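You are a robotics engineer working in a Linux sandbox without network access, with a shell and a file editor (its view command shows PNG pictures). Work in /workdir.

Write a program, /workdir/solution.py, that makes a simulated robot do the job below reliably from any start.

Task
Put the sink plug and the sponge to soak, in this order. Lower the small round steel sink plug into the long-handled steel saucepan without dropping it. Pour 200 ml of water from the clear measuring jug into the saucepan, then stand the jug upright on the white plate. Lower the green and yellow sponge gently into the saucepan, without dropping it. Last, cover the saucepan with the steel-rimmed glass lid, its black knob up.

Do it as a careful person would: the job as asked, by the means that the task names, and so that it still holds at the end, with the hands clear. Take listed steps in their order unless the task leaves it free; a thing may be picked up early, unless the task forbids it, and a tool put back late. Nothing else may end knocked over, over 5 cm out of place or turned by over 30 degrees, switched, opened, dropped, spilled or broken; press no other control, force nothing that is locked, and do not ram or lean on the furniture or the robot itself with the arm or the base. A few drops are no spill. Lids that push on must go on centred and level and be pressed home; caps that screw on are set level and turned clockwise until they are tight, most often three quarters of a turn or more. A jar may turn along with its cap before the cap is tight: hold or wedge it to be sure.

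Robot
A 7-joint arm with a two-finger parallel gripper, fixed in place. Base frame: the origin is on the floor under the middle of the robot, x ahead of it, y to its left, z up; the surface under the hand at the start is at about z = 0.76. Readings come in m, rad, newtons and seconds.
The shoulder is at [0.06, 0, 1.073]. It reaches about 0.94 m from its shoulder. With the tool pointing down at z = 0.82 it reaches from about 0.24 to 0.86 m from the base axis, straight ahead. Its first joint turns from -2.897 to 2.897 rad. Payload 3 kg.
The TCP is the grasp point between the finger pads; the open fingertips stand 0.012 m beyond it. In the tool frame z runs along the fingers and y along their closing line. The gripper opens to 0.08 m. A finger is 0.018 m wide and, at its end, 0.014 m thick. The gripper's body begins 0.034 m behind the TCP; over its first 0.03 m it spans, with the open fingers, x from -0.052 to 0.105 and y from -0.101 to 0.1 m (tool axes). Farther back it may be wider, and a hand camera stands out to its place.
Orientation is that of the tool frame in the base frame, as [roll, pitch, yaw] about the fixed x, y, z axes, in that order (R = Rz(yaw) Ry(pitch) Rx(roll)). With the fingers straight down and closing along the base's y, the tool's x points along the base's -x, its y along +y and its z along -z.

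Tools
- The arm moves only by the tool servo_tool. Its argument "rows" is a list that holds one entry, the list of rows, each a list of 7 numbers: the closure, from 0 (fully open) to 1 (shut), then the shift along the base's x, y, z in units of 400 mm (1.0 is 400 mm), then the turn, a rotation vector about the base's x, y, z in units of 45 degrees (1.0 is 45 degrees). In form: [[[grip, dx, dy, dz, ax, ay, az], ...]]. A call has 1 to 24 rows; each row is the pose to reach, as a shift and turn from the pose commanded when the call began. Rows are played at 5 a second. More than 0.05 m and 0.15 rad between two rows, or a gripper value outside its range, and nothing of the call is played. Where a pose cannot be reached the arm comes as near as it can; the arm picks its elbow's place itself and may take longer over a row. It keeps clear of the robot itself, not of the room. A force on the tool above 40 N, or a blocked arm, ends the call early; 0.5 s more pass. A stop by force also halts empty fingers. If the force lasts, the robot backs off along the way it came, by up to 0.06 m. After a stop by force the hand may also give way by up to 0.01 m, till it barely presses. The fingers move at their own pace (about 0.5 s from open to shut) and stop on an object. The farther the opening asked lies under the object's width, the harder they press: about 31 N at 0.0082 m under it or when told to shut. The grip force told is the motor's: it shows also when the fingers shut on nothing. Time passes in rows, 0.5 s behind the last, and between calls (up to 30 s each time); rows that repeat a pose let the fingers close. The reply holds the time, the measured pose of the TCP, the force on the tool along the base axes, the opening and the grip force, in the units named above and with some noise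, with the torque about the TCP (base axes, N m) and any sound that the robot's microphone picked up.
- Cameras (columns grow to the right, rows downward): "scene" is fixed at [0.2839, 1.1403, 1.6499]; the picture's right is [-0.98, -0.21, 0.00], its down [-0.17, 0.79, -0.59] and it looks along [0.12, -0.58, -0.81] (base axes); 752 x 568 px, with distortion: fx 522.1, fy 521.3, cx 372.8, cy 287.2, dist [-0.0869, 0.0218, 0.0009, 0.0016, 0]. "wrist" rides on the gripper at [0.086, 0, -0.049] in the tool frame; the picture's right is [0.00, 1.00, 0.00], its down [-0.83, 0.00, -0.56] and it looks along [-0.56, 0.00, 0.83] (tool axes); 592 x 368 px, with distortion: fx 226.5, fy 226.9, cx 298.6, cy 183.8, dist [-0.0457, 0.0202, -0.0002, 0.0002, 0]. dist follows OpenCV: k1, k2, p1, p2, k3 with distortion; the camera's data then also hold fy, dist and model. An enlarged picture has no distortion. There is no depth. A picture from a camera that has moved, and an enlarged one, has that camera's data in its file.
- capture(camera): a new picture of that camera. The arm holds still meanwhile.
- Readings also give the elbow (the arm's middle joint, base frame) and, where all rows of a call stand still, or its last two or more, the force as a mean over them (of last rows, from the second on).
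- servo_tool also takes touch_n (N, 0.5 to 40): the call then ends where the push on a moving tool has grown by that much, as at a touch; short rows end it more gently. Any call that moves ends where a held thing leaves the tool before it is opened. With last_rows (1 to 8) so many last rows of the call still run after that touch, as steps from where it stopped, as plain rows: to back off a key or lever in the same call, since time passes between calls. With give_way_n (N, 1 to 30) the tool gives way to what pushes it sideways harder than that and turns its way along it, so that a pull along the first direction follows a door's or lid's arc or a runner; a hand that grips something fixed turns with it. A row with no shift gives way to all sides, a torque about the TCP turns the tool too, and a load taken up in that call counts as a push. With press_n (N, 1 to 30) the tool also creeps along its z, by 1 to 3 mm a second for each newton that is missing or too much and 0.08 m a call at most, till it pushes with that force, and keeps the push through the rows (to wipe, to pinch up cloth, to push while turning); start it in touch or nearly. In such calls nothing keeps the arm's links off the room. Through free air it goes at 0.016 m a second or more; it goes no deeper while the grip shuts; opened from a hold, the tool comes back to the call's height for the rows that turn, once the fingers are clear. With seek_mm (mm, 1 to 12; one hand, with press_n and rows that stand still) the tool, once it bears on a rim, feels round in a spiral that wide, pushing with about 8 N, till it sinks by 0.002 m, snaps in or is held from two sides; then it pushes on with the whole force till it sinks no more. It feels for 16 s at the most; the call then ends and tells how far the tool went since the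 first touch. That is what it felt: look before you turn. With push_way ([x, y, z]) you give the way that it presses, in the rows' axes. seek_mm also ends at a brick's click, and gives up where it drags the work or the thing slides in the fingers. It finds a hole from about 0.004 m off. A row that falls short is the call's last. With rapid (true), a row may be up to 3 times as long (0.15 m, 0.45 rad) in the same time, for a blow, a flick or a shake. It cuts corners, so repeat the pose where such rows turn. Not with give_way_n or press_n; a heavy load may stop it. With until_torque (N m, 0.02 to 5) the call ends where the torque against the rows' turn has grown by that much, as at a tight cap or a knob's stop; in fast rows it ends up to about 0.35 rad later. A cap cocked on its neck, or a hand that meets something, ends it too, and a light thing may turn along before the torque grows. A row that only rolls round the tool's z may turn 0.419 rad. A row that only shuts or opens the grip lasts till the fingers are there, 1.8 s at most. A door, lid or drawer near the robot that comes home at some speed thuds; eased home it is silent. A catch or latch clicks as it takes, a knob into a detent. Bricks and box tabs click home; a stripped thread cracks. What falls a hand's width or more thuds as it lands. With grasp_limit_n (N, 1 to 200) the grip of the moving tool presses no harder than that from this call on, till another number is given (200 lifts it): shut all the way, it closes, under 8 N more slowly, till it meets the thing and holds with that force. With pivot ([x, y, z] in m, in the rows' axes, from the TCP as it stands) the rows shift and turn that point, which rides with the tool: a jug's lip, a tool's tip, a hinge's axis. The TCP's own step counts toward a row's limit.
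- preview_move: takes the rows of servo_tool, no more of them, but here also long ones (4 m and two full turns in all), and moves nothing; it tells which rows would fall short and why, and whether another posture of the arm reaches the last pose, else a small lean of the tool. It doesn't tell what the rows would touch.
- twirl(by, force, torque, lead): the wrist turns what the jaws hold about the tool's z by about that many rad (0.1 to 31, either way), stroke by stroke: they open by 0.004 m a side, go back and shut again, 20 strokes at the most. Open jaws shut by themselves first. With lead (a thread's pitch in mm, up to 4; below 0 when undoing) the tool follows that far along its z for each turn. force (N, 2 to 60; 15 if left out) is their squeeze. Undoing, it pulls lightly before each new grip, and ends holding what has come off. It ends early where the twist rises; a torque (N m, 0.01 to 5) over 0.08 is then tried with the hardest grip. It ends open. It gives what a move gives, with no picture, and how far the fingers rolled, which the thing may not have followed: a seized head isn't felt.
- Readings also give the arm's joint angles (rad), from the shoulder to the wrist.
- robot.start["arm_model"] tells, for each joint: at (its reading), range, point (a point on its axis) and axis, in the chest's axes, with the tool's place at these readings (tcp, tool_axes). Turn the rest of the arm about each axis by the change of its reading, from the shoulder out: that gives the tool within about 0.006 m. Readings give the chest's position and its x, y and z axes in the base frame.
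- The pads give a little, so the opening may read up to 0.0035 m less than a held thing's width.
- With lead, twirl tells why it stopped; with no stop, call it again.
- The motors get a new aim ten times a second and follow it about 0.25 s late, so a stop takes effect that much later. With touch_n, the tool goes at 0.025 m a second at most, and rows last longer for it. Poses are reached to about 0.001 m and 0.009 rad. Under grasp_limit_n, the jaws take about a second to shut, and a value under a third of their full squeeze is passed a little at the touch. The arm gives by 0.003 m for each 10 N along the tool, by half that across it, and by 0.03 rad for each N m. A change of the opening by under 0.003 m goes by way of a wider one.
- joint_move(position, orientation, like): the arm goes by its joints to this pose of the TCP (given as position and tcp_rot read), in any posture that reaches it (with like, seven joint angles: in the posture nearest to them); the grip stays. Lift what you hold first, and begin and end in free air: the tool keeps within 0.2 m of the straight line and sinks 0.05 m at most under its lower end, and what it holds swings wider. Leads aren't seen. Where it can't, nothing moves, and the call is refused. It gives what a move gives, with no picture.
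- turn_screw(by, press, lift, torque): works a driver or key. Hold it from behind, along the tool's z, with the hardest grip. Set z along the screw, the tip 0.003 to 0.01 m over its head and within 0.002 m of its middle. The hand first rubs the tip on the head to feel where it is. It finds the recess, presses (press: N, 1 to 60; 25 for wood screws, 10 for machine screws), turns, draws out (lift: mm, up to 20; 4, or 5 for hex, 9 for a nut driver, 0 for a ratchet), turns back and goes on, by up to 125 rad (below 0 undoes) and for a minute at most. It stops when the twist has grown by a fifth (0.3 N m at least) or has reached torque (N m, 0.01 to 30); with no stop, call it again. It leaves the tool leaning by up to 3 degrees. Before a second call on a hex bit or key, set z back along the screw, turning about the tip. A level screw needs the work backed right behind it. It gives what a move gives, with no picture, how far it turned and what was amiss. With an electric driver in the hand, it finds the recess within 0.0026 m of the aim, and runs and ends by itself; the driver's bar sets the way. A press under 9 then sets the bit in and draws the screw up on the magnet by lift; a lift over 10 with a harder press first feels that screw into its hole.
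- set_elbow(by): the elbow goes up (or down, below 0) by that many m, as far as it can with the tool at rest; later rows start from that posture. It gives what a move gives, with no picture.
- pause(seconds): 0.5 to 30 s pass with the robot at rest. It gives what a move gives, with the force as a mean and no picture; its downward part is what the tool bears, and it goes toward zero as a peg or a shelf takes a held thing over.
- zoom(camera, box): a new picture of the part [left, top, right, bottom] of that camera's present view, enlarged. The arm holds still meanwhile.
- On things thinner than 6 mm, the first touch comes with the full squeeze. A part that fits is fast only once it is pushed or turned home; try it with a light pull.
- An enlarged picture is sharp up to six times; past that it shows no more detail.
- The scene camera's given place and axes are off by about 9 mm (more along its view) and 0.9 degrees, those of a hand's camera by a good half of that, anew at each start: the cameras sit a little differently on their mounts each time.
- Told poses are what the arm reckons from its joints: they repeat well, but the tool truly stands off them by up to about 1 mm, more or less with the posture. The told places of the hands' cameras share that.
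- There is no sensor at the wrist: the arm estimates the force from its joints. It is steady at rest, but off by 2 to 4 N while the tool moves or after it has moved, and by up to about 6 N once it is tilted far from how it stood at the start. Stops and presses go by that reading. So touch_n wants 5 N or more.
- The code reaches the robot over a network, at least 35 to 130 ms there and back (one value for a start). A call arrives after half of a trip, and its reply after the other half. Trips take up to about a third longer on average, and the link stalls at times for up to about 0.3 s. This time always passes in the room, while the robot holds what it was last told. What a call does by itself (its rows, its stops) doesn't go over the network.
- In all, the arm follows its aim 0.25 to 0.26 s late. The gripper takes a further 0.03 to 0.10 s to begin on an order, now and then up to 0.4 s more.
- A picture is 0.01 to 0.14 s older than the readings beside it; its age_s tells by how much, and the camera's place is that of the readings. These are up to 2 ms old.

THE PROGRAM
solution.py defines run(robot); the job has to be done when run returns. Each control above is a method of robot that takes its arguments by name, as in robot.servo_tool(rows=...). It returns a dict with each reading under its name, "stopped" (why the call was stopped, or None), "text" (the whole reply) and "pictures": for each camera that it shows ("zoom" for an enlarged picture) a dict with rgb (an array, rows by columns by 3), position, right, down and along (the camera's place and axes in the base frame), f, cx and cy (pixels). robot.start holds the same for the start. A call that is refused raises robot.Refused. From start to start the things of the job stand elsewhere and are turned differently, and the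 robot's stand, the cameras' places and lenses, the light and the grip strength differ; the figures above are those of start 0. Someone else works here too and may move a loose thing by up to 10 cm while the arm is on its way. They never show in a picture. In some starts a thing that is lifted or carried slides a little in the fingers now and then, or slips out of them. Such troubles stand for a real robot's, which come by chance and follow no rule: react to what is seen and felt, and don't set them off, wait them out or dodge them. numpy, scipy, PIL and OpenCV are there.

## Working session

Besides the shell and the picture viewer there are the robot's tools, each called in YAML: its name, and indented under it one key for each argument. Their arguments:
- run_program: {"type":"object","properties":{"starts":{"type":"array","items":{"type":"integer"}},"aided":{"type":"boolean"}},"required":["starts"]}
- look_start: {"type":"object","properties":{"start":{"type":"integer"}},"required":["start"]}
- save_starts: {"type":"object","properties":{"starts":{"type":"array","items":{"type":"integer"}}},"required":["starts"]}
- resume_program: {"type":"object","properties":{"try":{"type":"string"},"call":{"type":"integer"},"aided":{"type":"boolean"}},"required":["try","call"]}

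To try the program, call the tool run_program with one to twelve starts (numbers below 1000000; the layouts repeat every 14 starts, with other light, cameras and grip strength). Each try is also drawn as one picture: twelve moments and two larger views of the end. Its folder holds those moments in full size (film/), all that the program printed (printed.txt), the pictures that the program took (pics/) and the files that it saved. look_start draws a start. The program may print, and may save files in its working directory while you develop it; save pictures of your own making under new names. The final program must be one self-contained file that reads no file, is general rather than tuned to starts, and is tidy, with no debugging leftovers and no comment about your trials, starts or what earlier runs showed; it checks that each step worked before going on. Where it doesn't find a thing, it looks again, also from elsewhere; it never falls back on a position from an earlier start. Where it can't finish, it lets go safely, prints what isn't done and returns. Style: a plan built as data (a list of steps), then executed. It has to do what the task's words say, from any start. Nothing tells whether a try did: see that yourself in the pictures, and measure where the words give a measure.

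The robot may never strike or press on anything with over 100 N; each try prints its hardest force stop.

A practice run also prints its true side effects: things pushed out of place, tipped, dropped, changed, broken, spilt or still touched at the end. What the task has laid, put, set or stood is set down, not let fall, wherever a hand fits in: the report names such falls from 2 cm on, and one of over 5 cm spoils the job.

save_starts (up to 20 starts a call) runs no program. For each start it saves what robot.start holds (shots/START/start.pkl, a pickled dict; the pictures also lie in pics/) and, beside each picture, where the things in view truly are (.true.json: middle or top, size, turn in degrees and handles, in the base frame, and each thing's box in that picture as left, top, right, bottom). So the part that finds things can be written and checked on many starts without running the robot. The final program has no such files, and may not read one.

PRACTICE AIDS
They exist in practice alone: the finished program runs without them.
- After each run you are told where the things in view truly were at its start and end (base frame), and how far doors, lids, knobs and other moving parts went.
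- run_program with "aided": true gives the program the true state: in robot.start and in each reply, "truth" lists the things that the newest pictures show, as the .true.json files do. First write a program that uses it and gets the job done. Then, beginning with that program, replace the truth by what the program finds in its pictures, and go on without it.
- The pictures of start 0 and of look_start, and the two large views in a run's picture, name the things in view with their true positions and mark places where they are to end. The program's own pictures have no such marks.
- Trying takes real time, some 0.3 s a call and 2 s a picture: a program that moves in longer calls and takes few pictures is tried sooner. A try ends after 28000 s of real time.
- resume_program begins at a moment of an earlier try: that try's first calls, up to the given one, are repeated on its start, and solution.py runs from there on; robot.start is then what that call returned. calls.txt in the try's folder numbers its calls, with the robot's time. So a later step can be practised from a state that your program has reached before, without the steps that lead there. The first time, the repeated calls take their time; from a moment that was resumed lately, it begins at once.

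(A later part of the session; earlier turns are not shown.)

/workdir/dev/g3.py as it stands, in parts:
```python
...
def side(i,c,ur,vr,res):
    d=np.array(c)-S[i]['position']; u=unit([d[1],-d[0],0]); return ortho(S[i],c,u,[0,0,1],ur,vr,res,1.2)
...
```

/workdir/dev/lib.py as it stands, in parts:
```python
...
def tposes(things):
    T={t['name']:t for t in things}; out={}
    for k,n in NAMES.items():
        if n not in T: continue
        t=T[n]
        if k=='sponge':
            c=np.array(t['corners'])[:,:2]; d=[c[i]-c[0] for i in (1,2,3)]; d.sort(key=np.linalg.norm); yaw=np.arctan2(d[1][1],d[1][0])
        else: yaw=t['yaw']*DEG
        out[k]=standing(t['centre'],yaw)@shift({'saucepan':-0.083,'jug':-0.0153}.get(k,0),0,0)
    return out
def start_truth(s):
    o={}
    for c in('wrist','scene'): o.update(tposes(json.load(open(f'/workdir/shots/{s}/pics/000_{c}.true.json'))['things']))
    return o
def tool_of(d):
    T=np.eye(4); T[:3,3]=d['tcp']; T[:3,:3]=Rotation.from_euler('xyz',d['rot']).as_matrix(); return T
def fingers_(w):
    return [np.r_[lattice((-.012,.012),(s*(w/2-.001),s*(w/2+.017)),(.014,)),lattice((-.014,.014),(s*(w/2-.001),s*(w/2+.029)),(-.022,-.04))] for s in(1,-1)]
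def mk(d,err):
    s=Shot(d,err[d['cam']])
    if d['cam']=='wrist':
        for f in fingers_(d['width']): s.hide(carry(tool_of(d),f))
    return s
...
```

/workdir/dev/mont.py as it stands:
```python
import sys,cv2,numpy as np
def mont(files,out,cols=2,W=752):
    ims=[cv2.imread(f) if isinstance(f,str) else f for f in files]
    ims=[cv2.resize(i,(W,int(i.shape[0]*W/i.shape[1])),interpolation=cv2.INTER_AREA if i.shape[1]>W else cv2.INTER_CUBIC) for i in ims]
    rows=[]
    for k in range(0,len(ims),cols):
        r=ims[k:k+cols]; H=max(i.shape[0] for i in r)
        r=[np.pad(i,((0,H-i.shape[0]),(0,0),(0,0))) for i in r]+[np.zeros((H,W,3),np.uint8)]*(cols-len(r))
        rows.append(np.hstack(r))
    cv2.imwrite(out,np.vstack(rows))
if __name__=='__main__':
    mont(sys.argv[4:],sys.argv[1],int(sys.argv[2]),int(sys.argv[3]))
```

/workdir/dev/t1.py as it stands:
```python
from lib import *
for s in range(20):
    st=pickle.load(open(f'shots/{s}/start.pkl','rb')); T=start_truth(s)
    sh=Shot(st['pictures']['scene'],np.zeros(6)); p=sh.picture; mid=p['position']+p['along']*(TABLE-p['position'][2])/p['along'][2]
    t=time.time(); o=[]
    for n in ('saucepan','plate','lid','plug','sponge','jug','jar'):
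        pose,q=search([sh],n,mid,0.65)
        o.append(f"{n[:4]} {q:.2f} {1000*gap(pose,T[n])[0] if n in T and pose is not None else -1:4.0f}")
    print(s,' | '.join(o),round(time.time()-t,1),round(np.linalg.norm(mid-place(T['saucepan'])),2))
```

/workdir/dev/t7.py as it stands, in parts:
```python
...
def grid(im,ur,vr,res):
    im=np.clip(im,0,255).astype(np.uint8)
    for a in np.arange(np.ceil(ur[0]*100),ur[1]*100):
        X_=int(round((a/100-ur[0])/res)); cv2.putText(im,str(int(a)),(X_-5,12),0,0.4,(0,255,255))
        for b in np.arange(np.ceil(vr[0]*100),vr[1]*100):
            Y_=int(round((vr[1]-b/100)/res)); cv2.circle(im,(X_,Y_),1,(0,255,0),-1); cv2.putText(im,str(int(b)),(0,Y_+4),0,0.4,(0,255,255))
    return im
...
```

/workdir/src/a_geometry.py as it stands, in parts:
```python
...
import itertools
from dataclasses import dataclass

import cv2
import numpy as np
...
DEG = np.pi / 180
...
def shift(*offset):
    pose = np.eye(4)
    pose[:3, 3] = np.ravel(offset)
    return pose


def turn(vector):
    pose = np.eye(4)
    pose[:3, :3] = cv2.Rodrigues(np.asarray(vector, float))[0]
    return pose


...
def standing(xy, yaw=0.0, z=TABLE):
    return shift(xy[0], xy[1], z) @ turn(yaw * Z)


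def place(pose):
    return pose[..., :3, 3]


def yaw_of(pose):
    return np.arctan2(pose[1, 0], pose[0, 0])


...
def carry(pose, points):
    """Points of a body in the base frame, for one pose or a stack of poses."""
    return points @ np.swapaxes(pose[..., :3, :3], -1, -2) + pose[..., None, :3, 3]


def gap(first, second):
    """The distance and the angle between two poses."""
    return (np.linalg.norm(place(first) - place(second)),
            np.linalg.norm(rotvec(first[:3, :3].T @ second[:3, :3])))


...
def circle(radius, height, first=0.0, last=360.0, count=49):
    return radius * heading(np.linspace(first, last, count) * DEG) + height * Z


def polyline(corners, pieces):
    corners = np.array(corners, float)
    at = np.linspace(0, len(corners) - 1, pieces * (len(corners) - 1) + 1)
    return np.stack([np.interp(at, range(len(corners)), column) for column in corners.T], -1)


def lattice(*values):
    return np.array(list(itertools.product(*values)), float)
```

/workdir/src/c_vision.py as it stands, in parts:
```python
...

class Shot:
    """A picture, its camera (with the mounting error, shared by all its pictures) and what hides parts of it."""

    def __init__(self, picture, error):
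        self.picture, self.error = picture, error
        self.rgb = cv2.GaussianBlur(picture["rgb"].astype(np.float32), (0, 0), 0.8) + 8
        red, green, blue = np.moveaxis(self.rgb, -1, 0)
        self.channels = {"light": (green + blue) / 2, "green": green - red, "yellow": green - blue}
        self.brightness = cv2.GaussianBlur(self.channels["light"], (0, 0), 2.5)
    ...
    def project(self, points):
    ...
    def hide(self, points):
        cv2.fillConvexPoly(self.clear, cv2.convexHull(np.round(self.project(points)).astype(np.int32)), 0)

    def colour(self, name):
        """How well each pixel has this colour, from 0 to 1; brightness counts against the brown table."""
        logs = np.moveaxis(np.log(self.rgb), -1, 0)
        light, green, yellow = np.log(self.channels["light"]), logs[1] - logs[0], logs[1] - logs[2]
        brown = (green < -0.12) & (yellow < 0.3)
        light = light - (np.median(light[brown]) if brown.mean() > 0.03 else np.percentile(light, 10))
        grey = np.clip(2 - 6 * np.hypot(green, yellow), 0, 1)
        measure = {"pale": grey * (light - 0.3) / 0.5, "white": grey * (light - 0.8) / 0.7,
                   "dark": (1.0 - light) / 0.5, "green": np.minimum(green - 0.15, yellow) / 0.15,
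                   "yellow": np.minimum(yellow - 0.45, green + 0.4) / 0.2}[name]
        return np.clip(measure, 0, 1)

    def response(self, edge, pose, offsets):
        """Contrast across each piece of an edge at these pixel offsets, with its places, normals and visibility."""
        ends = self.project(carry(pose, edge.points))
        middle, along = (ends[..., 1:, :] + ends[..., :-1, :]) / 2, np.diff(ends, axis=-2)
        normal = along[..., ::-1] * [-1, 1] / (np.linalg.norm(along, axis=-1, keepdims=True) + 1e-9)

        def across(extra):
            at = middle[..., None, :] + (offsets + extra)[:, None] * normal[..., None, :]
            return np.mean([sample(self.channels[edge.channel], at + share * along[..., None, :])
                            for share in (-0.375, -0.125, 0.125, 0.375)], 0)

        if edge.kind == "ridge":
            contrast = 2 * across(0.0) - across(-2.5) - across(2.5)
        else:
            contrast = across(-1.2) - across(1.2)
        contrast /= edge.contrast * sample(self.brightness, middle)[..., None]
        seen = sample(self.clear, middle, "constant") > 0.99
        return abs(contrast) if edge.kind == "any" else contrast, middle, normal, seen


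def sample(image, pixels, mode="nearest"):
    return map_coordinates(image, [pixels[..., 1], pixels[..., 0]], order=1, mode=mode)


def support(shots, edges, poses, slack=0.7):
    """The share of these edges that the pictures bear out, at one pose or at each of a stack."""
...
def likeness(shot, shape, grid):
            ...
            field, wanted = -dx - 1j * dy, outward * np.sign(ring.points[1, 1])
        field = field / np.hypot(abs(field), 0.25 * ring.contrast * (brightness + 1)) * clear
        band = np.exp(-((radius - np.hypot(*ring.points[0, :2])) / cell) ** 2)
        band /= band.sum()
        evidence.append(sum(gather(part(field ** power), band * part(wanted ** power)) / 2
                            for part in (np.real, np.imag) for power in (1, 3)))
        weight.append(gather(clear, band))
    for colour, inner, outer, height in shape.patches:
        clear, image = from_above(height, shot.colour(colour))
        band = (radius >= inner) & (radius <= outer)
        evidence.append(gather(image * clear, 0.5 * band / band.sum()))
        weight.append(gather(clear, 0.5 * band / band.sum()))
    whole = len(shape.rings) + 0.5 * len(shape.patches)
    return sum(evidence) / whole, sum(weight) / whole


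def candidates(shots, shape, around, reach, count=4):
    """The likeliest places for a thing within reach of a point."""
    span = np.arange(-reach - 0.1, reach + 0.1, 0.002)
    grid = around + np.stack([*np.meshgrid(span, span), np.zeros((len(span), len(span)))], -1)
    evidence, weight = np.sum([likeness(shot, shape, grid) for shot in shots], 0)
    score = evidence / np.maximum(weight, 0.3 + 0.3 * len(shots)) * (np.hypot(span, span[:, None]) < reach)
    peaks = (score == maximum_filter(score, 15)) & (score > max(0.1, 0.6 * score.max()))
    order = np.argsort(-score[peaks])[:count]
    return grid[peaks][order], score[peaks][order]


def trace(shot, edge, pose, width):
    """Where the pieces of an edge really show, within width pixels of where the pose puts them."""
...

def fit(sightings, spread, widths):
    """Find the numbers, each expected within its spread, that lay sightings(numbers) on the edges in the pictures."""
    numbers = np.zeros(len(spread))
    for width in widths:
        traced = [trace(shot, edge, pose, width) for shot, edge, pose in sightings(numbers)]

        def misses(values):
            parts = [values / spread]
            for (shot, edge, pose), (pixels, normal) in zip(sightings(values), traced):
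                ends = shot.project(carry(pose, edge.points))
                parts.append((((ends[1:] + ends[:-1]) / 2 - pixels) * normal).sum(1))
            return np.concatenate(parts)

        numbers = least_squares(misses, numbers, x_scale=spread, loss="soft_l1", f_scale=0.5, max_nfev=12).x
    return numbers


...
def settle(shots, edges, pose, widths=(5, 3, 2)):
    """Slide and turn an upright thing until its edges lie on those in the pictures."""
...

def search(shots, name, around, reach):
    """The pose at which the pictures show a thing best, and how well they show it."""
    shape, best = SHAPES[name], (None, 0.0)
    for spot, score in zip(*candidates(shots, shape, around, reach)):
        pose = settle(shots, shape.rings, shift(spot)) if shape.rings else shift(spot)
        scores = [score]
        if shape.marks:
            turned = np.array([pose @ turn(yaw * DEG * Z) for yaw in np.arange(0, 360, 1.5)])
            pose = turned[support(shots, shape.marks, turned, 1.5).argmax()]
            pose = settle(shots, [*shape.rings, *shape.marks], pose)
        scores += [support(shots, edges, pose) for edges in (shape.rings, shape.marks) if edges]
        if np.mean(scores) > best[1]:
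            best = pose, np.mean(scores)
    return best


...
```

View /workdir/view/a.png

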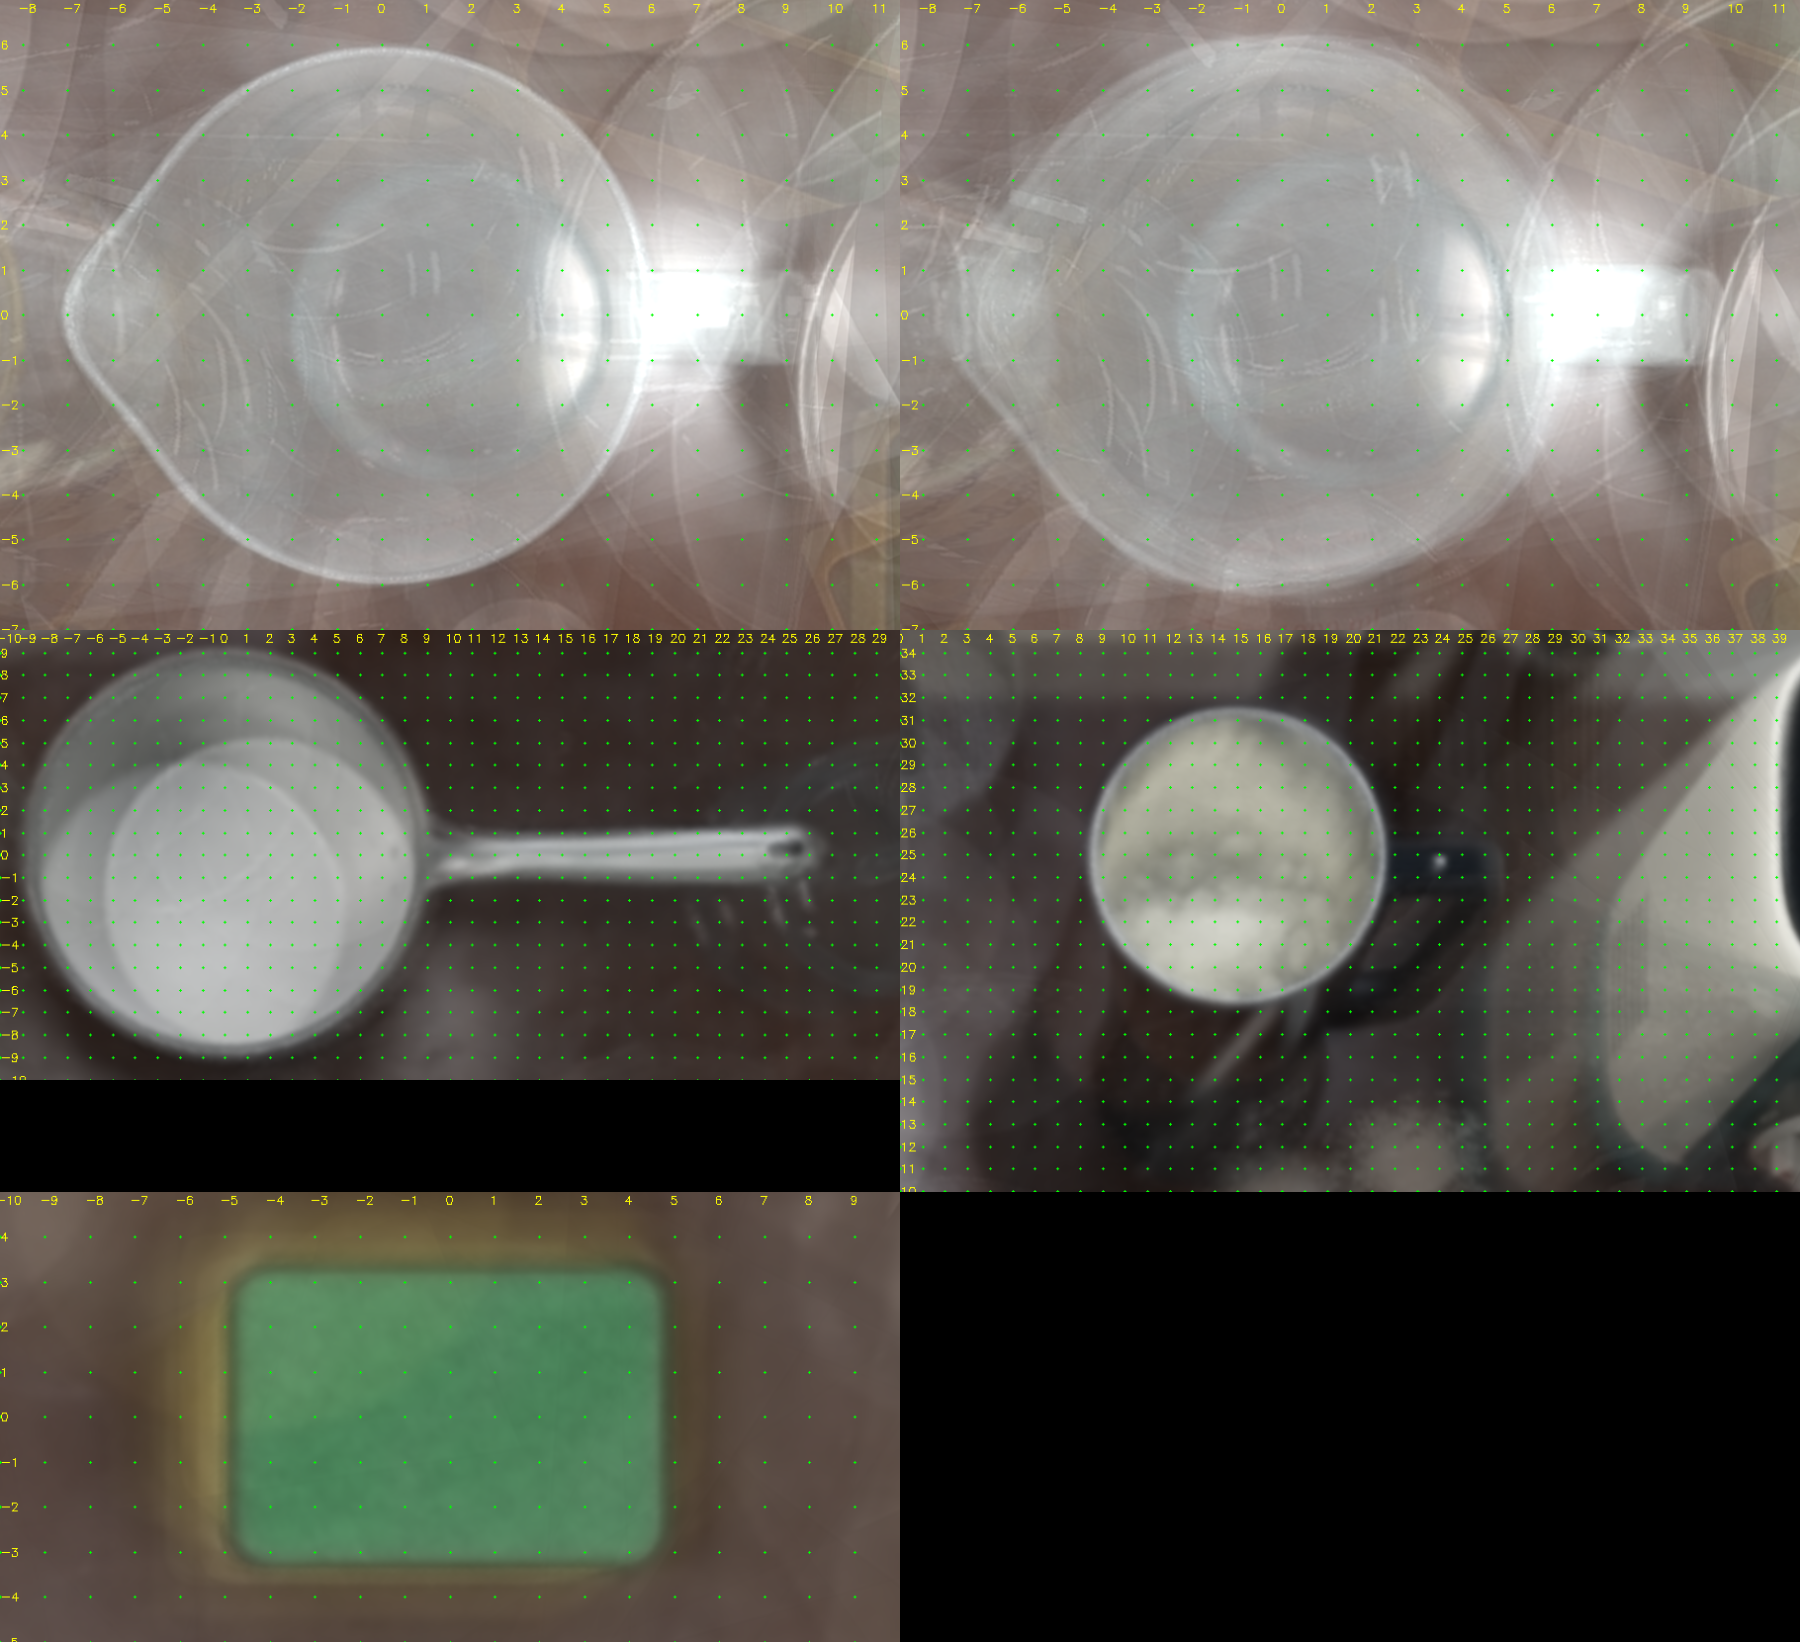

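```bash
cd /workdir && cat > src/b_things.py <<'E'
# ---------------------------------------------------------------- the things, each in its own frame
# The origin is the middle of the foot; x points to the handle, or along the sponge.

@dataclass
class Edge:
    """A line that shows in pictures: a 'step' is brighter on its left, a 'ridge' on it, 'any' on either side."""
    points: np.ndarray
    kind: str = "step"
    channel: str = "light"
    contrast: float = 0.3


@dataclass
class Shape:
    """Edges that look the same from all sides, those that do not, and coloured rings (colour, radii, height)."""
    radius: float
    height: float
    rings: tuple = ()
    marks: tuple = ()
    patches: tuple = ()


def faint(points, kind):
    return Edge(points, kind, contrast=0.1)


def both_sides(corners, pieces):
    left = polyline(corners, pieces)
    return left[::-1], left * [1, -1, 1]


def jug_rim(first, last, count):
    """A part of the jug's rim, which bulges to a spout opposite the handle."""
    angles = np.linspace(first, last, count)
    radius = 0.0589 + 0.0116 * np.exp(-((angles - 180) / 17.5) ** 2)
    return circle(radius[:, None], JUG_RIM, first, last, count)


PAN_RIM, PAN_FLOOR, PLATE_WELL = 0.0927, 0.005, 0.006
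JUG_RIM, JUG_FLOOR = 0.145, 0.0035
JUG_LIP = np.array([-0.071, 0.0, JUG_RIM])
JUG_HANDLE = [(0.062, 0.011, 0.135), (0.082, 0.011, 0.135), (0.097, 0.011, 0.12), (0.097, 0.011, 0.04)]
SPONGE = np.array([0.0475, 0.0325, 0.032])

SHAPES = {
    "saucepan": Shape(
        0.09, PAN_RIM, [Edge(circle(0.0893, PAN_RIM))],
        [Edge(side) for side in both_sides([(0.12, 0.009, 0.085), (0.235, 0.012, 0.094)], 12)],
        [("steel", 0.0, 0.08, PAN_RIM)]),
    "plate": Shape(
        0.095, 0.02, [Edge(circle(0.0947, 0.02))], patches=[("white", 0.04, 0.088, 0.02)]),
    "lid": Shape(
        0.09, 0.058, [Edge(circle(0.0894, 0.01)), Edge(circle(0.08, 0.01)[::-1])],
        patches=[("dark", 0.0, 0.017, 0.055)]),
    "plug": Shape(
        0.034, 0.027, [Edge(circle(0.0335, 0.004, count=25))],
        patches=[("steel", 0.012, 0.03, 0.005)]),
    "sponge": Shape(
        0.056, 0.032,
        marks=[Edge(polyline(SPONGE * [(1, 1, 1), (-1, 1, 1), (-1, -1, 1), (1, -1, 1), (1, 1, 1)], 8),
                    channel="green", contrast=0.15)],
        patches=[("green", 0.0, 0.042, 0.032)]),
    "jug": Shape(
        0.06, JUG_RIM, [faint(circle(0.0589, JUG_RIM), "ridge"), faint(circle(0.0511, JUG_FLOOR), "step")],
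        [faint(jug_rim(155, 205, 13), "ridge"), *(faint(side, "any") for side in both_sides(JUG_HANDLE, 3))],
        [("clear", 0.0, 0.05, 0.07)]),
    "jar": Shape(
        0.052, 0.141, [Edge(circle(0.0466, 0.141), channel="yellow")], patches=[("yellow", 0.0, 0.046, 0.14)]),
    "grinder": Shape(
        0.068, 0.147, [Edge(circle(0.066, 0.147))], patches=[("cream", 0.0, 0.055, 0.147)]),
}


def finger(opening, side):
    """The corners of one finger, in the tool's frame."""
    tip, knuckle = lattice((-0.01, 0.01), (0, 0.015), (0.011,)), lattice((-0.012, 0.012), (0, 0.027), (-0.024, -0.04))
    return (np.r_[tip, knuckle] + opening / 2 * Y) * [1, side, 1]


def pad_edges(opening):
    """Where the dark pads meet the light fingers, in the tool's frame."""
    borders = ([(0.0113, 0.0081, -0.0038), (0.0113, 0.0081, 0.0062)],
               [(-0.0065, 0.0069, -0.0073), (0.0053, 0.0068, -0.0073)])
    return [Edge(side) for border in borders for side in both_sides(border + opening / 2 * Y, 5)]


E
python - <<'E'
p='/workdir/src/c_vision.py'; s=open(p).read()
a=s.index("    def colour("); b=s.index("    def response(")
s=s[:a]+'''    @cached_property
    def colours(self):
        """How well each pixel has each colour, from 0 to 1; brightness counts against the brown table."""
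        red, green, blue = np.moveaxis(np.log(self.rgb), -1, 0)
        light, green, yellow = np.log(self.channels["light"]), green - red, green - blue
        brown = (green < -0.12) & (yellow < 0.3)
        light -= np.median(light[brown]) if brown.mean() > 0.03 else np.percentile(light, 10)
        grey = np.clip(2 - 6 * np.hypot(green, yellow), 0, 1)
        measures = {"steel": grey * (light - 0.1) / 0.5, "white": grey * (light - 0.7) / 0.7,
                    "clear": grey * np.minimum(light + 0.1, 2.0 - light) / 0.3, "dark": (1.1 - light) / 0.5,
                    "cream": np.minimum((light - 0.5) / 0.5, (0.4 - yellow) / 0.1),
                    "green": np.minimum(green - 0.15, yellow + 0.05) / 0.15,
                    "yellow": np.minimum(yellow - 0.4, green + 0.45) / 0.2}
        return {name: np.clip(measure, 0, 1) for name, measure in measures.items()}

'''+s[b:]
a=s.index("def search("); 
s=s[:a]+'''def quality(shots, shape, pose):
    """From 0 to 1: how well the pictures show each feature of a thing at this pose."""
    scores = [support(shots, edges, pose) for edges in [*([ring] for ring in shape.rings), shape.marks] if edges]
    for colour, inner, outer, height in shape.patches:
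        points = carry(pose, np.concatenate([circle(radius, height) for radius in np.linspace(inner, outer, 5)[1:]]))
        seen = np.array([sample(shot.clear, shot.project(points), "constant") for shot in shots])
        found = np.array([sample(shot.colours[colour], shot.project(points)) for shot in shots])
        scores.append(((found * seen).sum() + 5) / (seen.sum() + 10))
    return (np.mean(scores) + min(scores)) / 2


def search(shots, name, around, reach):
    """The pose within reach of a point at which the pictures show a thing best, and how well they show it."""
    shape, best = SHAPES[name], (None, 0.0)
    for spot in candidates(shots, shape, around, reach):
        pose = settle(shots, shape.rings, shift(spot)) if shape.rings else shift(spot)
        if shape.marks:
            turned = np.array([pose @ turn(yaw * DEG * Z) for yaw in np.arange(0, 360, 1.5)])
            pose = turned[support(shots, shape.marks, turned, 1.5).argmax()]
            pose = settle(shots, [*shape.rings, *shape.marks], pose)
        best = max(best, (pose, quality(shots, shape, pose)), key=lambda found: found[1])
    return best


def calibrate(errors, views, pads):
    """Correct the cameras' mounting errors till all views of things and of the finger pads agree.

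    A view is (shot, name, the pose seen in it), a pad is (shot, edge, the tool's pose). Gives the things' poses.
    """
    first = {name: pose for _, name, pose in views}
    traced = [(shot, edge, pose, None, *trace(shot, edge, pose, 50)) for shot, edge, pose in pads]
    for shot, name, pose in views:
        pose = standing(place(pose), yaw_of(first[name]))
        traced += [(shot, ring, first[name], name, *trace(shot, ring, pose, 3)) for ring in SHAPES[name].rings]
    spread = np.r_[np.repeat([0.004, 0.007, 0.008, 0.012], 3), 0.05, [0.1] * 2 * len(first)]

    def adopt(values):
        errors["wrist"][:], errors["scene"][:] = values[:6], values[6:12]
        return dict(zip(first, (shift(*move, 0) for move in values[13:].reshape(-1, 2))))

    def misses(values):
        moves, parts = adopt(values), [values / spread]
        for shot, edge, pose, name, pixels, normal in traced:
            bloom = (BLOOM + values[12] * (shot.error is errors["wrist"])) * np.linalg.norm(normal, axis=1)
            parts.append(miss(shot, edge, moves[name] @ pose if name else pose, pixels, normal) + bloom)
        return np.concatenate(parts)

    numbers = least_squares(misses, np.zeros(len(spread)), x_scale=spread, loss="soft_l1").x
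    numbers = least_squares(misses, numbers, x_scale=spread, loss="cauchy", f_scale=0.7).x
    return {name: move @ first[name] for name, move in adopt(numbers).items()}


'''
s=s.replace("shot.colour(colour)","shot.colours[colour]")
s=s.replace('''    order = np.argsort(-score[peaks])[:count]
    return grid[peaks][order], score[peaks][order]
''','''    return grid[peaks][np.argsort(-score[peaks])[:count]]
''')
s=s.replace('''def fit(sightings''','''def miss(shot, edge, pose, pixels, normal):
    """By how many pixels the pieces of an edge lie beside their traced places."""
    ends = shot.project(carry(pose, edge.points))
    return (((ends[1:] + ends[:-1]) / 2 - pixels) * normal).sum(1)


def fit(sightings''')
s=s.replace('''            parts = [values / spread]
            for (shot, edge, pose), (pixels, normal) in zip(sightings(values), traced):
                ends = shot.project(carry(pose, edge.points))
                parts.append((((ends[1:] + ends[:-1]) / 2 - pixels) * normal).sum(1))
            return np.concatenate(parts)
''','''            return np.concatenate([values / spread, *(miss(*seen, *at) for seen, at in zip(sightings(values), traced))])
''')
s=s.replace("class Shot:","BLOOM = 0.28  # pixels by which bright things look larger than they are\n\n\nclass Shot:")
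open(p,'w').write(s)
p='/workdir/src/a_geometry.py'; s=open(p).read(); s=s.replace("import dataclass\n","import dataclass\nfrom functools import cached_property\n"); open(p,'w').write(s)
p='/workdir/dev/lib.py'; s=open(p).read(); s=s.replace("for f in fingers_(d['width']): s.hide(carry(tool_of(d),f))","for side in (1,-1): s.hide(carry(tool_of(d),finger(d['width'],side)))"); 
s=s.replace("    return out\ndef start_truth","    if 'saucepan' in out: out['grinder']=out['saucepan']@shift(.15,.25,0)\n    return out\ndef start_truth"); open(p,'w').write(s)
E
cat > dev/t2.py <<'E'
from lib import *
C=pickle.load(open('dev/caltrue2.pkl','rb'))
for s in (1,2,3,4,5,6,7,9,10,12,13,14):
    S=pickle.load(open(f'runs/005_start{s}/shots.pkl','rb')); T=start_truth(s)
    for d in S: T.update(tposes(d['truth']))
    err=dict(wrist=np.zeros(6),scene=np.zeros(6)); sh=[mk(d,err) for d in S]; views=[]; t=time.time()
    for i in eval(sys.argv[1]):
        o=[]
        for n in eval(sys.argv[2]):
            pose,q=search([sh[i]],n,place(T[n]),0.06)
            o.append(f"{n[:4]} {q:.2f} {1000*gap(pose,T[n])[0] if pose is not None else -1:4.0f}")
            if q>0.6: views.append((sh[i],n,pose))
        if s<3: print('   ',i,' | '.join(o))
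    t1=time.time(); P=calibrate(err,views,[(Shot(S[i],err['wrist']),e,tool_of(S[i])) for i in (2,4) for e in pad_edges(S[i]['width'])])
    print(s,(err['wrist']-C[s][0]['wrist'])*1000,(err['scene']-C[s][0]['scene'])*1000,round(t1-t,1),round(time.time()-t1,1)); print('    ',{n:((place(P[n])-place(T[n]))[:2]*1000).round(1).tolist() for n in P})
    o=[]
    for n in ('jug','sponge','plug','lid'):
        pose,q=search([sh[i] for i in (0,2,4)],n,place(T['saucepan']),0.6); o.append(f"{n} {q:.2f} {1000*gap(pose,T[n])[0]:.1f} {gap(pose,T[n])[1]/DEG:.1f}")
    print('    ',o)
E
python dev/t2.py "(0,1,2,4)" "('saucepan','plate','lid','plug','jar','grinder')"; sed -i "s/'jug','jar'/'jug','jar','grinder'/" dev/t1.py; python dev/t1.py
```

```text
    0 sauc 0.96   15 | plat 0.92   21 | lid 0.70   16 | plug 0.97   18 | jar 0.86   23 | grin 0.84   13
    1 sauc 0.93   23 | plat 0.98   25 | lid 0.84   27 | plug 0.97   17 | jar 0.93   14 | grin 0.60   42
    2 sauc 0.87   14 | plat 0.91   22 | lid 0.90   13 | plug 0.97   14 | jar 0.92   15 | grin 0.75   23
    4 sauc 0.95   12 | plat 0.97   15 | lid 0.91   15 | plug 0.96   16 | jar 0.83   23 | grin 0.95   10
1 [-0.55  0.5  -0.18  1.48  2.42 -2.07] [ 0.36  3.14  0.69  2.99 -0.85 -2.24] 1.1 1.6
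     {'saucepan': [-0.8, -0.4], 'plate': [-1.3, -0.8], 'lid': [-0.1, 0.1], 'plug': [-0.2, -1.1], 'jar': [-1.0, -1.7], 'grinder': [-1.1, -1.1]}
     ['jug 0.55 1.6 0.5', 'sponge 0.90 1.5 179.7', 'plug 0.97 0.4 33.0', 'lid 0.83 0.4 88.3']
    0 sauc 0.94   20 | plat 0.98   20 | lid 0.75   27 | plug 0.97   18 | jar 0.93   13 | grin 0.91   26
    1 sauc 0.71    2 | plat 0.88    7 | lid 0.71   21 | plug 0.95   14 | jar 0.00   -1 | grin 0.82   12
    2 sauc 0.75   10 | plat 0.89    0 | lid 0.83   24 | plug 0.00   -1 | jar 0.81    8 | grin 0.81   18
    4 sauc 0.89    7 | plat 0.88   11 | lid 0.00   -1 | plug 0.97    2 | jar 0.70   17 | grin 0.82   17
2 [ 0.04 -0.74 -0.49 -1.64  0.4  -0.51] [ 1.98 -1.19 -2.23 -1.54 -1.33  1.15] 1.1 1.2
     {'saucepan': [0.1, 0.5], 'plate': [-0.5, 0.7], 'lid': [0.3, 0.2], 'plug': [-0.3, -0.1], 'jar': [-0.7, -0.0], 'grinder': [0.5, 0.7]}
     ['jug 0.61 0.2 0.2', 'sponge 0.75 0.7 179.9', 'plug 0.98 0.8 5.0', 'lid 0.82 0.6 141.0']
3 [-0.06  0.    0.05  0.25 -0.73  1.44] [ 0.54 -1.72 -0.85 -1.74 -0.76  3.33] 1.2 1.0
     {'saucepan': [1.1, -0.1], 'plate': [1.5, 0.2], 'lid': [0.4, -0.8], 'plug': [0.5, -0.4], 'jar': [0.8, 0.4], 'grinder': [1.4, -0.9]}
     ['jug 0.57 0.9 0.1', 'sponge 0.87 1.4 179.1', 'plug 0.99 0.3 80.0', 'lid 0.91 0.7 77.6']
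4 [ 0.19 -0.43  0.05 -1.67 -0.17  2.31] [-0.09 -3.3  -1.76 -3.86  0.    4.03] 1.2 0.8
     {'saucepan': [0.5, 0.8], 'plate': [0.8, 1.1], 'lid': [-0.8, 0.4], 'plug': [-0.2, 0.3], 'jar': [0.0, 1.5], 'grinder': [1.0, 0.1]}
     ['jug 0.54 0.6 0.3', 'sponge 0.89 1.6 179.6', 'plug 0.85 0.1 24.0', 'lid 0.93 1.2 174.8']
5 [-0.48 -0.49 -0.13 -2.14  1.85 -2.  ] [ 3.74 -0.83 -3.6  -1.19 -3.1   0.18] 0.9 0.9
     {'saucepan': [0.7, 0.7], 'plate': [-0.1, 2.0], 'lid': [0.7, 1.2], 'plug': [0.8, 0.1], 'jar': [-1.1, 0.7], 'grinder': [0.3, 0.6]}
     ['jug 0.53 0.5 0.1', 'sponge 0.89 1.4 179.9', 'plug 0.97 1.2 39.0', 'lid 0.94 1.9 48.0']
6 [-0.32 -0.71 -0.69 -1.52 -0.42  1.95] [-1.91 -2.33 -1.26 -1.5   1.5   1.3 ] 1.0 1.2
     {'saucepan': [1.5, 1.2], 'plate': [1.6, 0.8], 'lid': [0.7, -0.1], 'plug': [0.6, 1.1], 'jar': [-0.1, 1.0], 'grinder': [1.6, 0.1]}
     ['jug 0.57 377.5 13.2', 'sponge 0.89 1.1 0.0', 'plug 0.96 1.1 80.0', 'lid 0.97 0.6 93.0']
7 [-0.87 -0.74 -0.05 -2.    2.17 -1.71] [ 2.61 -1.41 -0.7  -1.54 -2.39 -0.63] 1.2 1.3
     {'saucepan': [0.2, 0.6], 'plate': [-0.6, 0.1], 'lid': [0.1, 0.8], 'plug': [0.3, -0.1], 'jar': [0.0, -0.8], 'grinder': [-0.6, 0.6]}
     ['jug 0.57 0.6 0.4', 'sponge 0.89 0.2 179.6', 'plug 0.98 0.7 173.0', 'lid 0.94 0.9 96.0']
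9 [ 0.32 -0.82  0.07 -1.98 -1.14  0.41] [ 3.06 -1.27  0.34 -1.24 -3.    1.64] 1.2 1.2
     {'saucepan': [1.1, 0.1], 'plate': [0.7, -0.7], 'lid': [0.8, -0.6], 'plug': [0.6, -0.4], 'jar': [0.8, -0.7], 'grinder': [0.8, -0.3]}
     ['jug 0.57 0.9 0.2', 'sponge 0.88 0.9 179.8', 'plug 0.98 1.0 149.0', 'lid 0.97 0.9 41.0']
10 [-0.18  0.02 -0.07 -0.6   0.22 -0.67] [-1.13  0.59 -2.96  0.35  0.77 -0.03] 1.0 0.8
     {'saucepan': [0.4, 0.2], 'plate': [0.6, 0.5], 'lid': [0.6, -0.3], 'plug': [0.7, -0.8], 'jar': [0.6, 0.2], 'grinder': [0.1, 0.2]}
     ['jug 0.58 1.6 0.4', 'sponge 0.90 1.5 0.1', 'plug 0.99 1.4 67.0', 'lid 0.98 0.5 135.0']
12 [-0.06  0.09  0.25 -0.13  0.02 -0.74] [-2.27  0.43  0.16 -0.25  1.88  0.43] 1.1 0.9
     {'saucepan': [0.3, -0.2], 'plate': [0.5, -0.4], 'lid': [0.2, -0.1], 'plug': [0.8, -0.5], 'jar': [0.4, -0.5], 'grinder': [0.8, -1.0]}
     ['jug 0.56 674.9 133.7', 'sponge 0.87 2.7 179.0', 'plug 0.93 1.4 111.0', 'lid 0.87 0.2 92.2']
13 [-0.3  -0.58 -0.24 -0.74  0.26  1.45] [-6.18 -0.52  0.31 -1.43  6.41 -0.02] 1.2 1.3
     {'saucepan': [0.7, 0.2], 'plate': [0.8, 0.4], 'lid': [0.1, -0.6], 'plug': [0.2, -0.4], 'jar': [0.2, 0.3], 'grinder': [1.1, -0.9]}
     ['jug 0.55 676.8 78.6', 'sponge 0.89 0.6 179.8', 'plug 0.97 0.6 138.0', 'lid 0.91 0.4 15.0']
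14 [ 0.11  0.26 -0.51  0.51  0.45  0.42] [-3.14 -6.82 -0.09 -5.96  3.16  0.29] 1.2 1.8
     {'saucepan': [-0.3, -0.2], 'plate': [-0.5, -0.2], 'lid': [-0.4, -0.4], 'plug': [-0.5, -0.5], 'jar': [-0.5, -0.1], 'grinder': [-0.1, -0.7]}
     ['jug 0.64 0.9 0.7', 'sponge 0.89 0.2 180.0', 'plug 0.97 0.6 164.0', 'lid 0.91 0.5 96.8']
0 sauc 0.94   25 | plat 0.94   30 | lid 0.93   24 | plug 0.98   24 | spon 0.90   25 | jug 0.66   29 | jar 0.80   34 | grin 0.97   22 3.1 0.1
1 sauc 0.96   15 | plat 0.92   21 | lid 0.70   16 | plug 0.97   18 | spon 0.89   18 | jug 0.58   19 | jar 0.86   23 | grin 0.84   13 3.0 0.21
2 sauc 0.94   20 | plat 0.98   20 | lid 0.75   27 | plug 0.97   18 | spon 0.63   14 | jug 0.68   15 | jar 0.93   13 | grin 0.91   26 4.0 0.28
3 sauc 0.93   21 | plat 0.98   19 | lid 0.91   30 | plug 0.98   23 | spon 0.90   17 | jug 0.66   19 | jar 0.90   16 | grin 0.98   20 3.3 0.18
4 sauc 0.96   19 | plat 0.98   16 | lid 0.93   24 | plug 0.72  636 | spon 0.87   26 | jug 0.43  373 | jar 0.92   22 | grin 0.98   14 3.3 0.1
5 sauc 0.94   12 | plat 0.98   10 | lid 0.93   15 | plug 0.97   11 | spon 0.90    6 | jug 0.50   11 | jar 0.90    9 | grin 0.58  907 3.4 0.29
6 sauc 0.94    4 | plat 0.98    7 | lid 0.96    8 | plug 0.97    9 | spon 0.89   10 | jug 0.51  679 | jar 0.68   -1 | grin 0.96    3 3.2 0.12
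7 sauc 0.91   17 | plat 0.98   10 | lid 0.87   25 | plug 0.96   19 | spon 0.89   15 | jug 0.56   13 | jar 0.92   11 | grin 0.63   17 3.2 0.22
8 sauc 0.83   24 | plat 0.95   14 | lid 0.75   34 | plug 0.96   34 | spon 0.81   45 | jug 0.50  685 | jar 0.90   32 | grin 0.92   17 3.3 0.16
9 sauc 0.95   14 | plat 0.98   16 | lid 0.95   17 | plug 0.98   15 | spon 0.88   13 | jug 0.59   13 | jar 0.94   -1 | grin 0.98   16 3.3 0.22
10 sauc 0.93   12 | plat 0.98    8 | lid 0.98   14 | plug 0.98   14 | spon 0.90   11 | jug 0.66   12 | jar 0.92   -1 | grin 0.98    9 3.0 0.17
11 sauc 0.96   15 | plat 0.97   13 | lid 0.94   29 | plug 0.98   18 | spon 0.87   11 | jug 0.51  389 | jar 0.93   -1 | grin 0.96   19 3.3 0.13
12 sauc 0.92    3 | plat 0.98    5 | lid 0.87    5 | plug 0.97    5 | spon 0.88    4 | jug 0.58  442 | jar 0.94   -1 | grin 0.96    4 3.3 0.16
13 sauc 0.80   18 | plat 0.97   28 | lid 0.76   11 | plug 0.97   14 | spon 0.87   25 | jug 0.48  532 | jar 0.91   36 | grin 0.97   23 3.2 0.21
14 sauc 0.75    8 | plat 0.98    9 | lid 0.93    4 | plug 0.97    8 | spon 0.89    8 | jug 0.76   13 | jar 0.92   14 | grin 0.97    5 3.3 0.19
15 sauc 0.95   20 | plat 0.98   20 | lid 0.90   22 | plug 0.98   22 | spon 0.89   22 | jug 0.51  457 | jar 0.89   -1 | grin 0.94   17 3.0 0.18
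16 sauc 0.79   19 | plat 0.98   18 | lid 0.93   23 | plug 0.98   25 | spon 0.90   23 | jug 0.63   20 | jar 0.93   -1 | grin 0.98   14 3.2 0.28
17 sauc 0.94   12 | plat 0.98    4 | lid 0.80   20 | plug 0.98   14 | spon 0.88   13 | jug 0.41  673 | jar 0.91    7 | grin 0.71   14 3.1 0.25
18 sauc 0.90   13 | plat 0.98   15 | lid 0.88   13 | plug 0.73   13 | spon 0.89   12 | jug 0.55   14 | jar 0.89   12 | grin 0.98   15 3.3 0.17
19 sauc 0.93    6 | plat 0.92    5 | lid 0.92   10 | plug 0.97   13 | spon 0.88   14 | jug 0.57  521 | jar 0.89   -1 | grin 0.97    2 3.4 0.08
```

```bash
cd /workdir && cat > dev/t8.py <<'E'
from lib import *
C=pickle.load(open('dev/caltrue2.pkl','rb'))
def parts(shots,shape,pose):
    scores = [support(shots, edges, pose) for edges in [*([ring] for ring in shape.rings), shape.marks] if edges]
    for colour, inner, outer, height in shape.patches:
        points = carry(pose, np.concatenate([circle(radius, height) for radius in np.linspace(inner, outer, 5)[1:]]))
        seen = np.array([sample(shot.clear, shot.project(points), "constant") for shot in shots])
        found = np.array([sample(shot.colours[colour], shot.project(points)) for shot in shots])
        scores.append(((found * seen).sum() + 5) / (seen.sum() + 10))
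    return np.array(scores)
name=sys.argv[2] if len(sys.argv)>2 else 'jug'
for s in C:
    err,P,T=C[s]; S=pickle.load(open(f'runs/005_start{s}/shots.pkl','rb')); shots=[mk(S[i],err) for i in eval(sys.argv[1])]; shape=SHAPES[name]; o=[]
    for spot in candidates(shots,shape,place(T['saucepan']),0.6):
        pose = settle(shots, shape.rings, shift(spot))
        turned = np.array([pose @ turn(yaw * DEG * Z) for yaw in np.arange(0, 360, 1.5)])
        pose = turned[support(shots, shape.marks, turned, 1.5).argmax()]
        pose = settle(shots, [*shape.rings, *shape.marks], pose)
        d,a=gap(pose,T[name]); o.append((quality(shots,shape,pose),f"{'TRUE %.1f %.1f'%(d*1000,a/DEG) if d<.02 else place(np.linalg.inv(T['saucepan'])@pose)[:2]} {parts(shots,shape,pose)}"))
    print(s,' | '.join(f'{q:.2f} {t}' for q,t in sorted(o)[::-1][:3]))
E
python dev/t8.py "(0,2,4)"
```

```text
1 0.56 TRUE 0.9 0.4 [0.73 0.41 0.74 0.99] | 0.42 [-0.53  0.2 ] [0.27 0.79 0.75 0.46] | 0.33 [-0.03  0.45] [0.12 0.7  0.38 0.99]
2 0.61 TRUE 0.8 0.2 [0.81 0.43 0.88 0.99] | 0.58 [0.45 0.25] [0.52 0.5  0.66 0.95] | 0.32 [-0.52  0.2 ] [0.1  0.87 0.73 0.47]
3 0.57 TRUE 1.2 0.1 [0.76 0.39 0.91 0.99] | 0.56 [0.45 0.25] [0.79 0.42 0.75 0.86] | 0.46 [ 0.01 -0.02] [0.33 0.49 0.62 0.94]
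4 0.55 TRUE 0.6 0.2 [0.76 0.35 0.89 0.98] | 0.44 [0.45 0.25] [0.6  0.28 0.68 0.86] | 0.34 [-0.5   0.32] [0.13 0.9  0.84 0.31]
5 0.53 TRUE 1.1 0.1 [0.71 0.37 0.75 0.97] | 0.38 [-0.52  0.2 ] [0.18 0.87 0.86 0.43] | 0.36 [-0.02  0.46] [0.14 0.69 0.57 0.93]
6 0.56 [-0.52  0.2 ] [0.46 0.84 0.84 0.49] | 0.54 [0.45 0.25] [0.48 0.45 0.66 0.92] | 0.30 [-0.5   0.32] [0.09 0.71 0.87 0.41]
7 0.57 TRUE 0.5 0.2 [0.77 0.4  0.79 0.98] | 0.50 [-0.5   0.32] [0.36 0.88 0.78 0.54] | 0.34 [-0.02  0.46] [0.1  0.76 0.5  0.97]
9 0.56 TRUE 0.6 0.1 [0.76 0.37 0.9  0.98] | 0.45 [0.45 0.25] [0.52 0.33 0.58 0.83] | 0.40 [-0.02  0.46] [0.15 0.76 0.74 0.96]
10 0.58 TRUE 1.7 0.3 [0.74 0.39 0.94 0.99] | 0.51 [ 0.01 -0.02] [0.4  0.5  0.6  0.97] | 0.35 [-0.02  0.46] [0.13 0.73 0.43 0.98]
12 0.55 TRUE 1.1 0.1 [0.73 0.38 0.8  0.99] | 0.55 [0.45 0.25] [0.47 0.64 0.65 0.78] | 0.36 [-0.04  0.45] [0.16 0.65 0.47 0.98]
13 0.50 TRUE 0.8 0.3 [0.79 0.28 0.81 0.99] | 0.47 [0.45 0.25] [0.54 0.5  0.37 0.87] | 0.39 [-0.52  0.2 ] [0.26 0.68 0.78 0.38]
14 0.65 TRUE 0.5 0.6 [0.82 0.51 0.87 0.99] | 0.48 [0.45 0.25] [0.45 0.42 0.47 0.84] | 0.39 [-0.5   0.31] [0.25 0.7  0.71 0.49]
```

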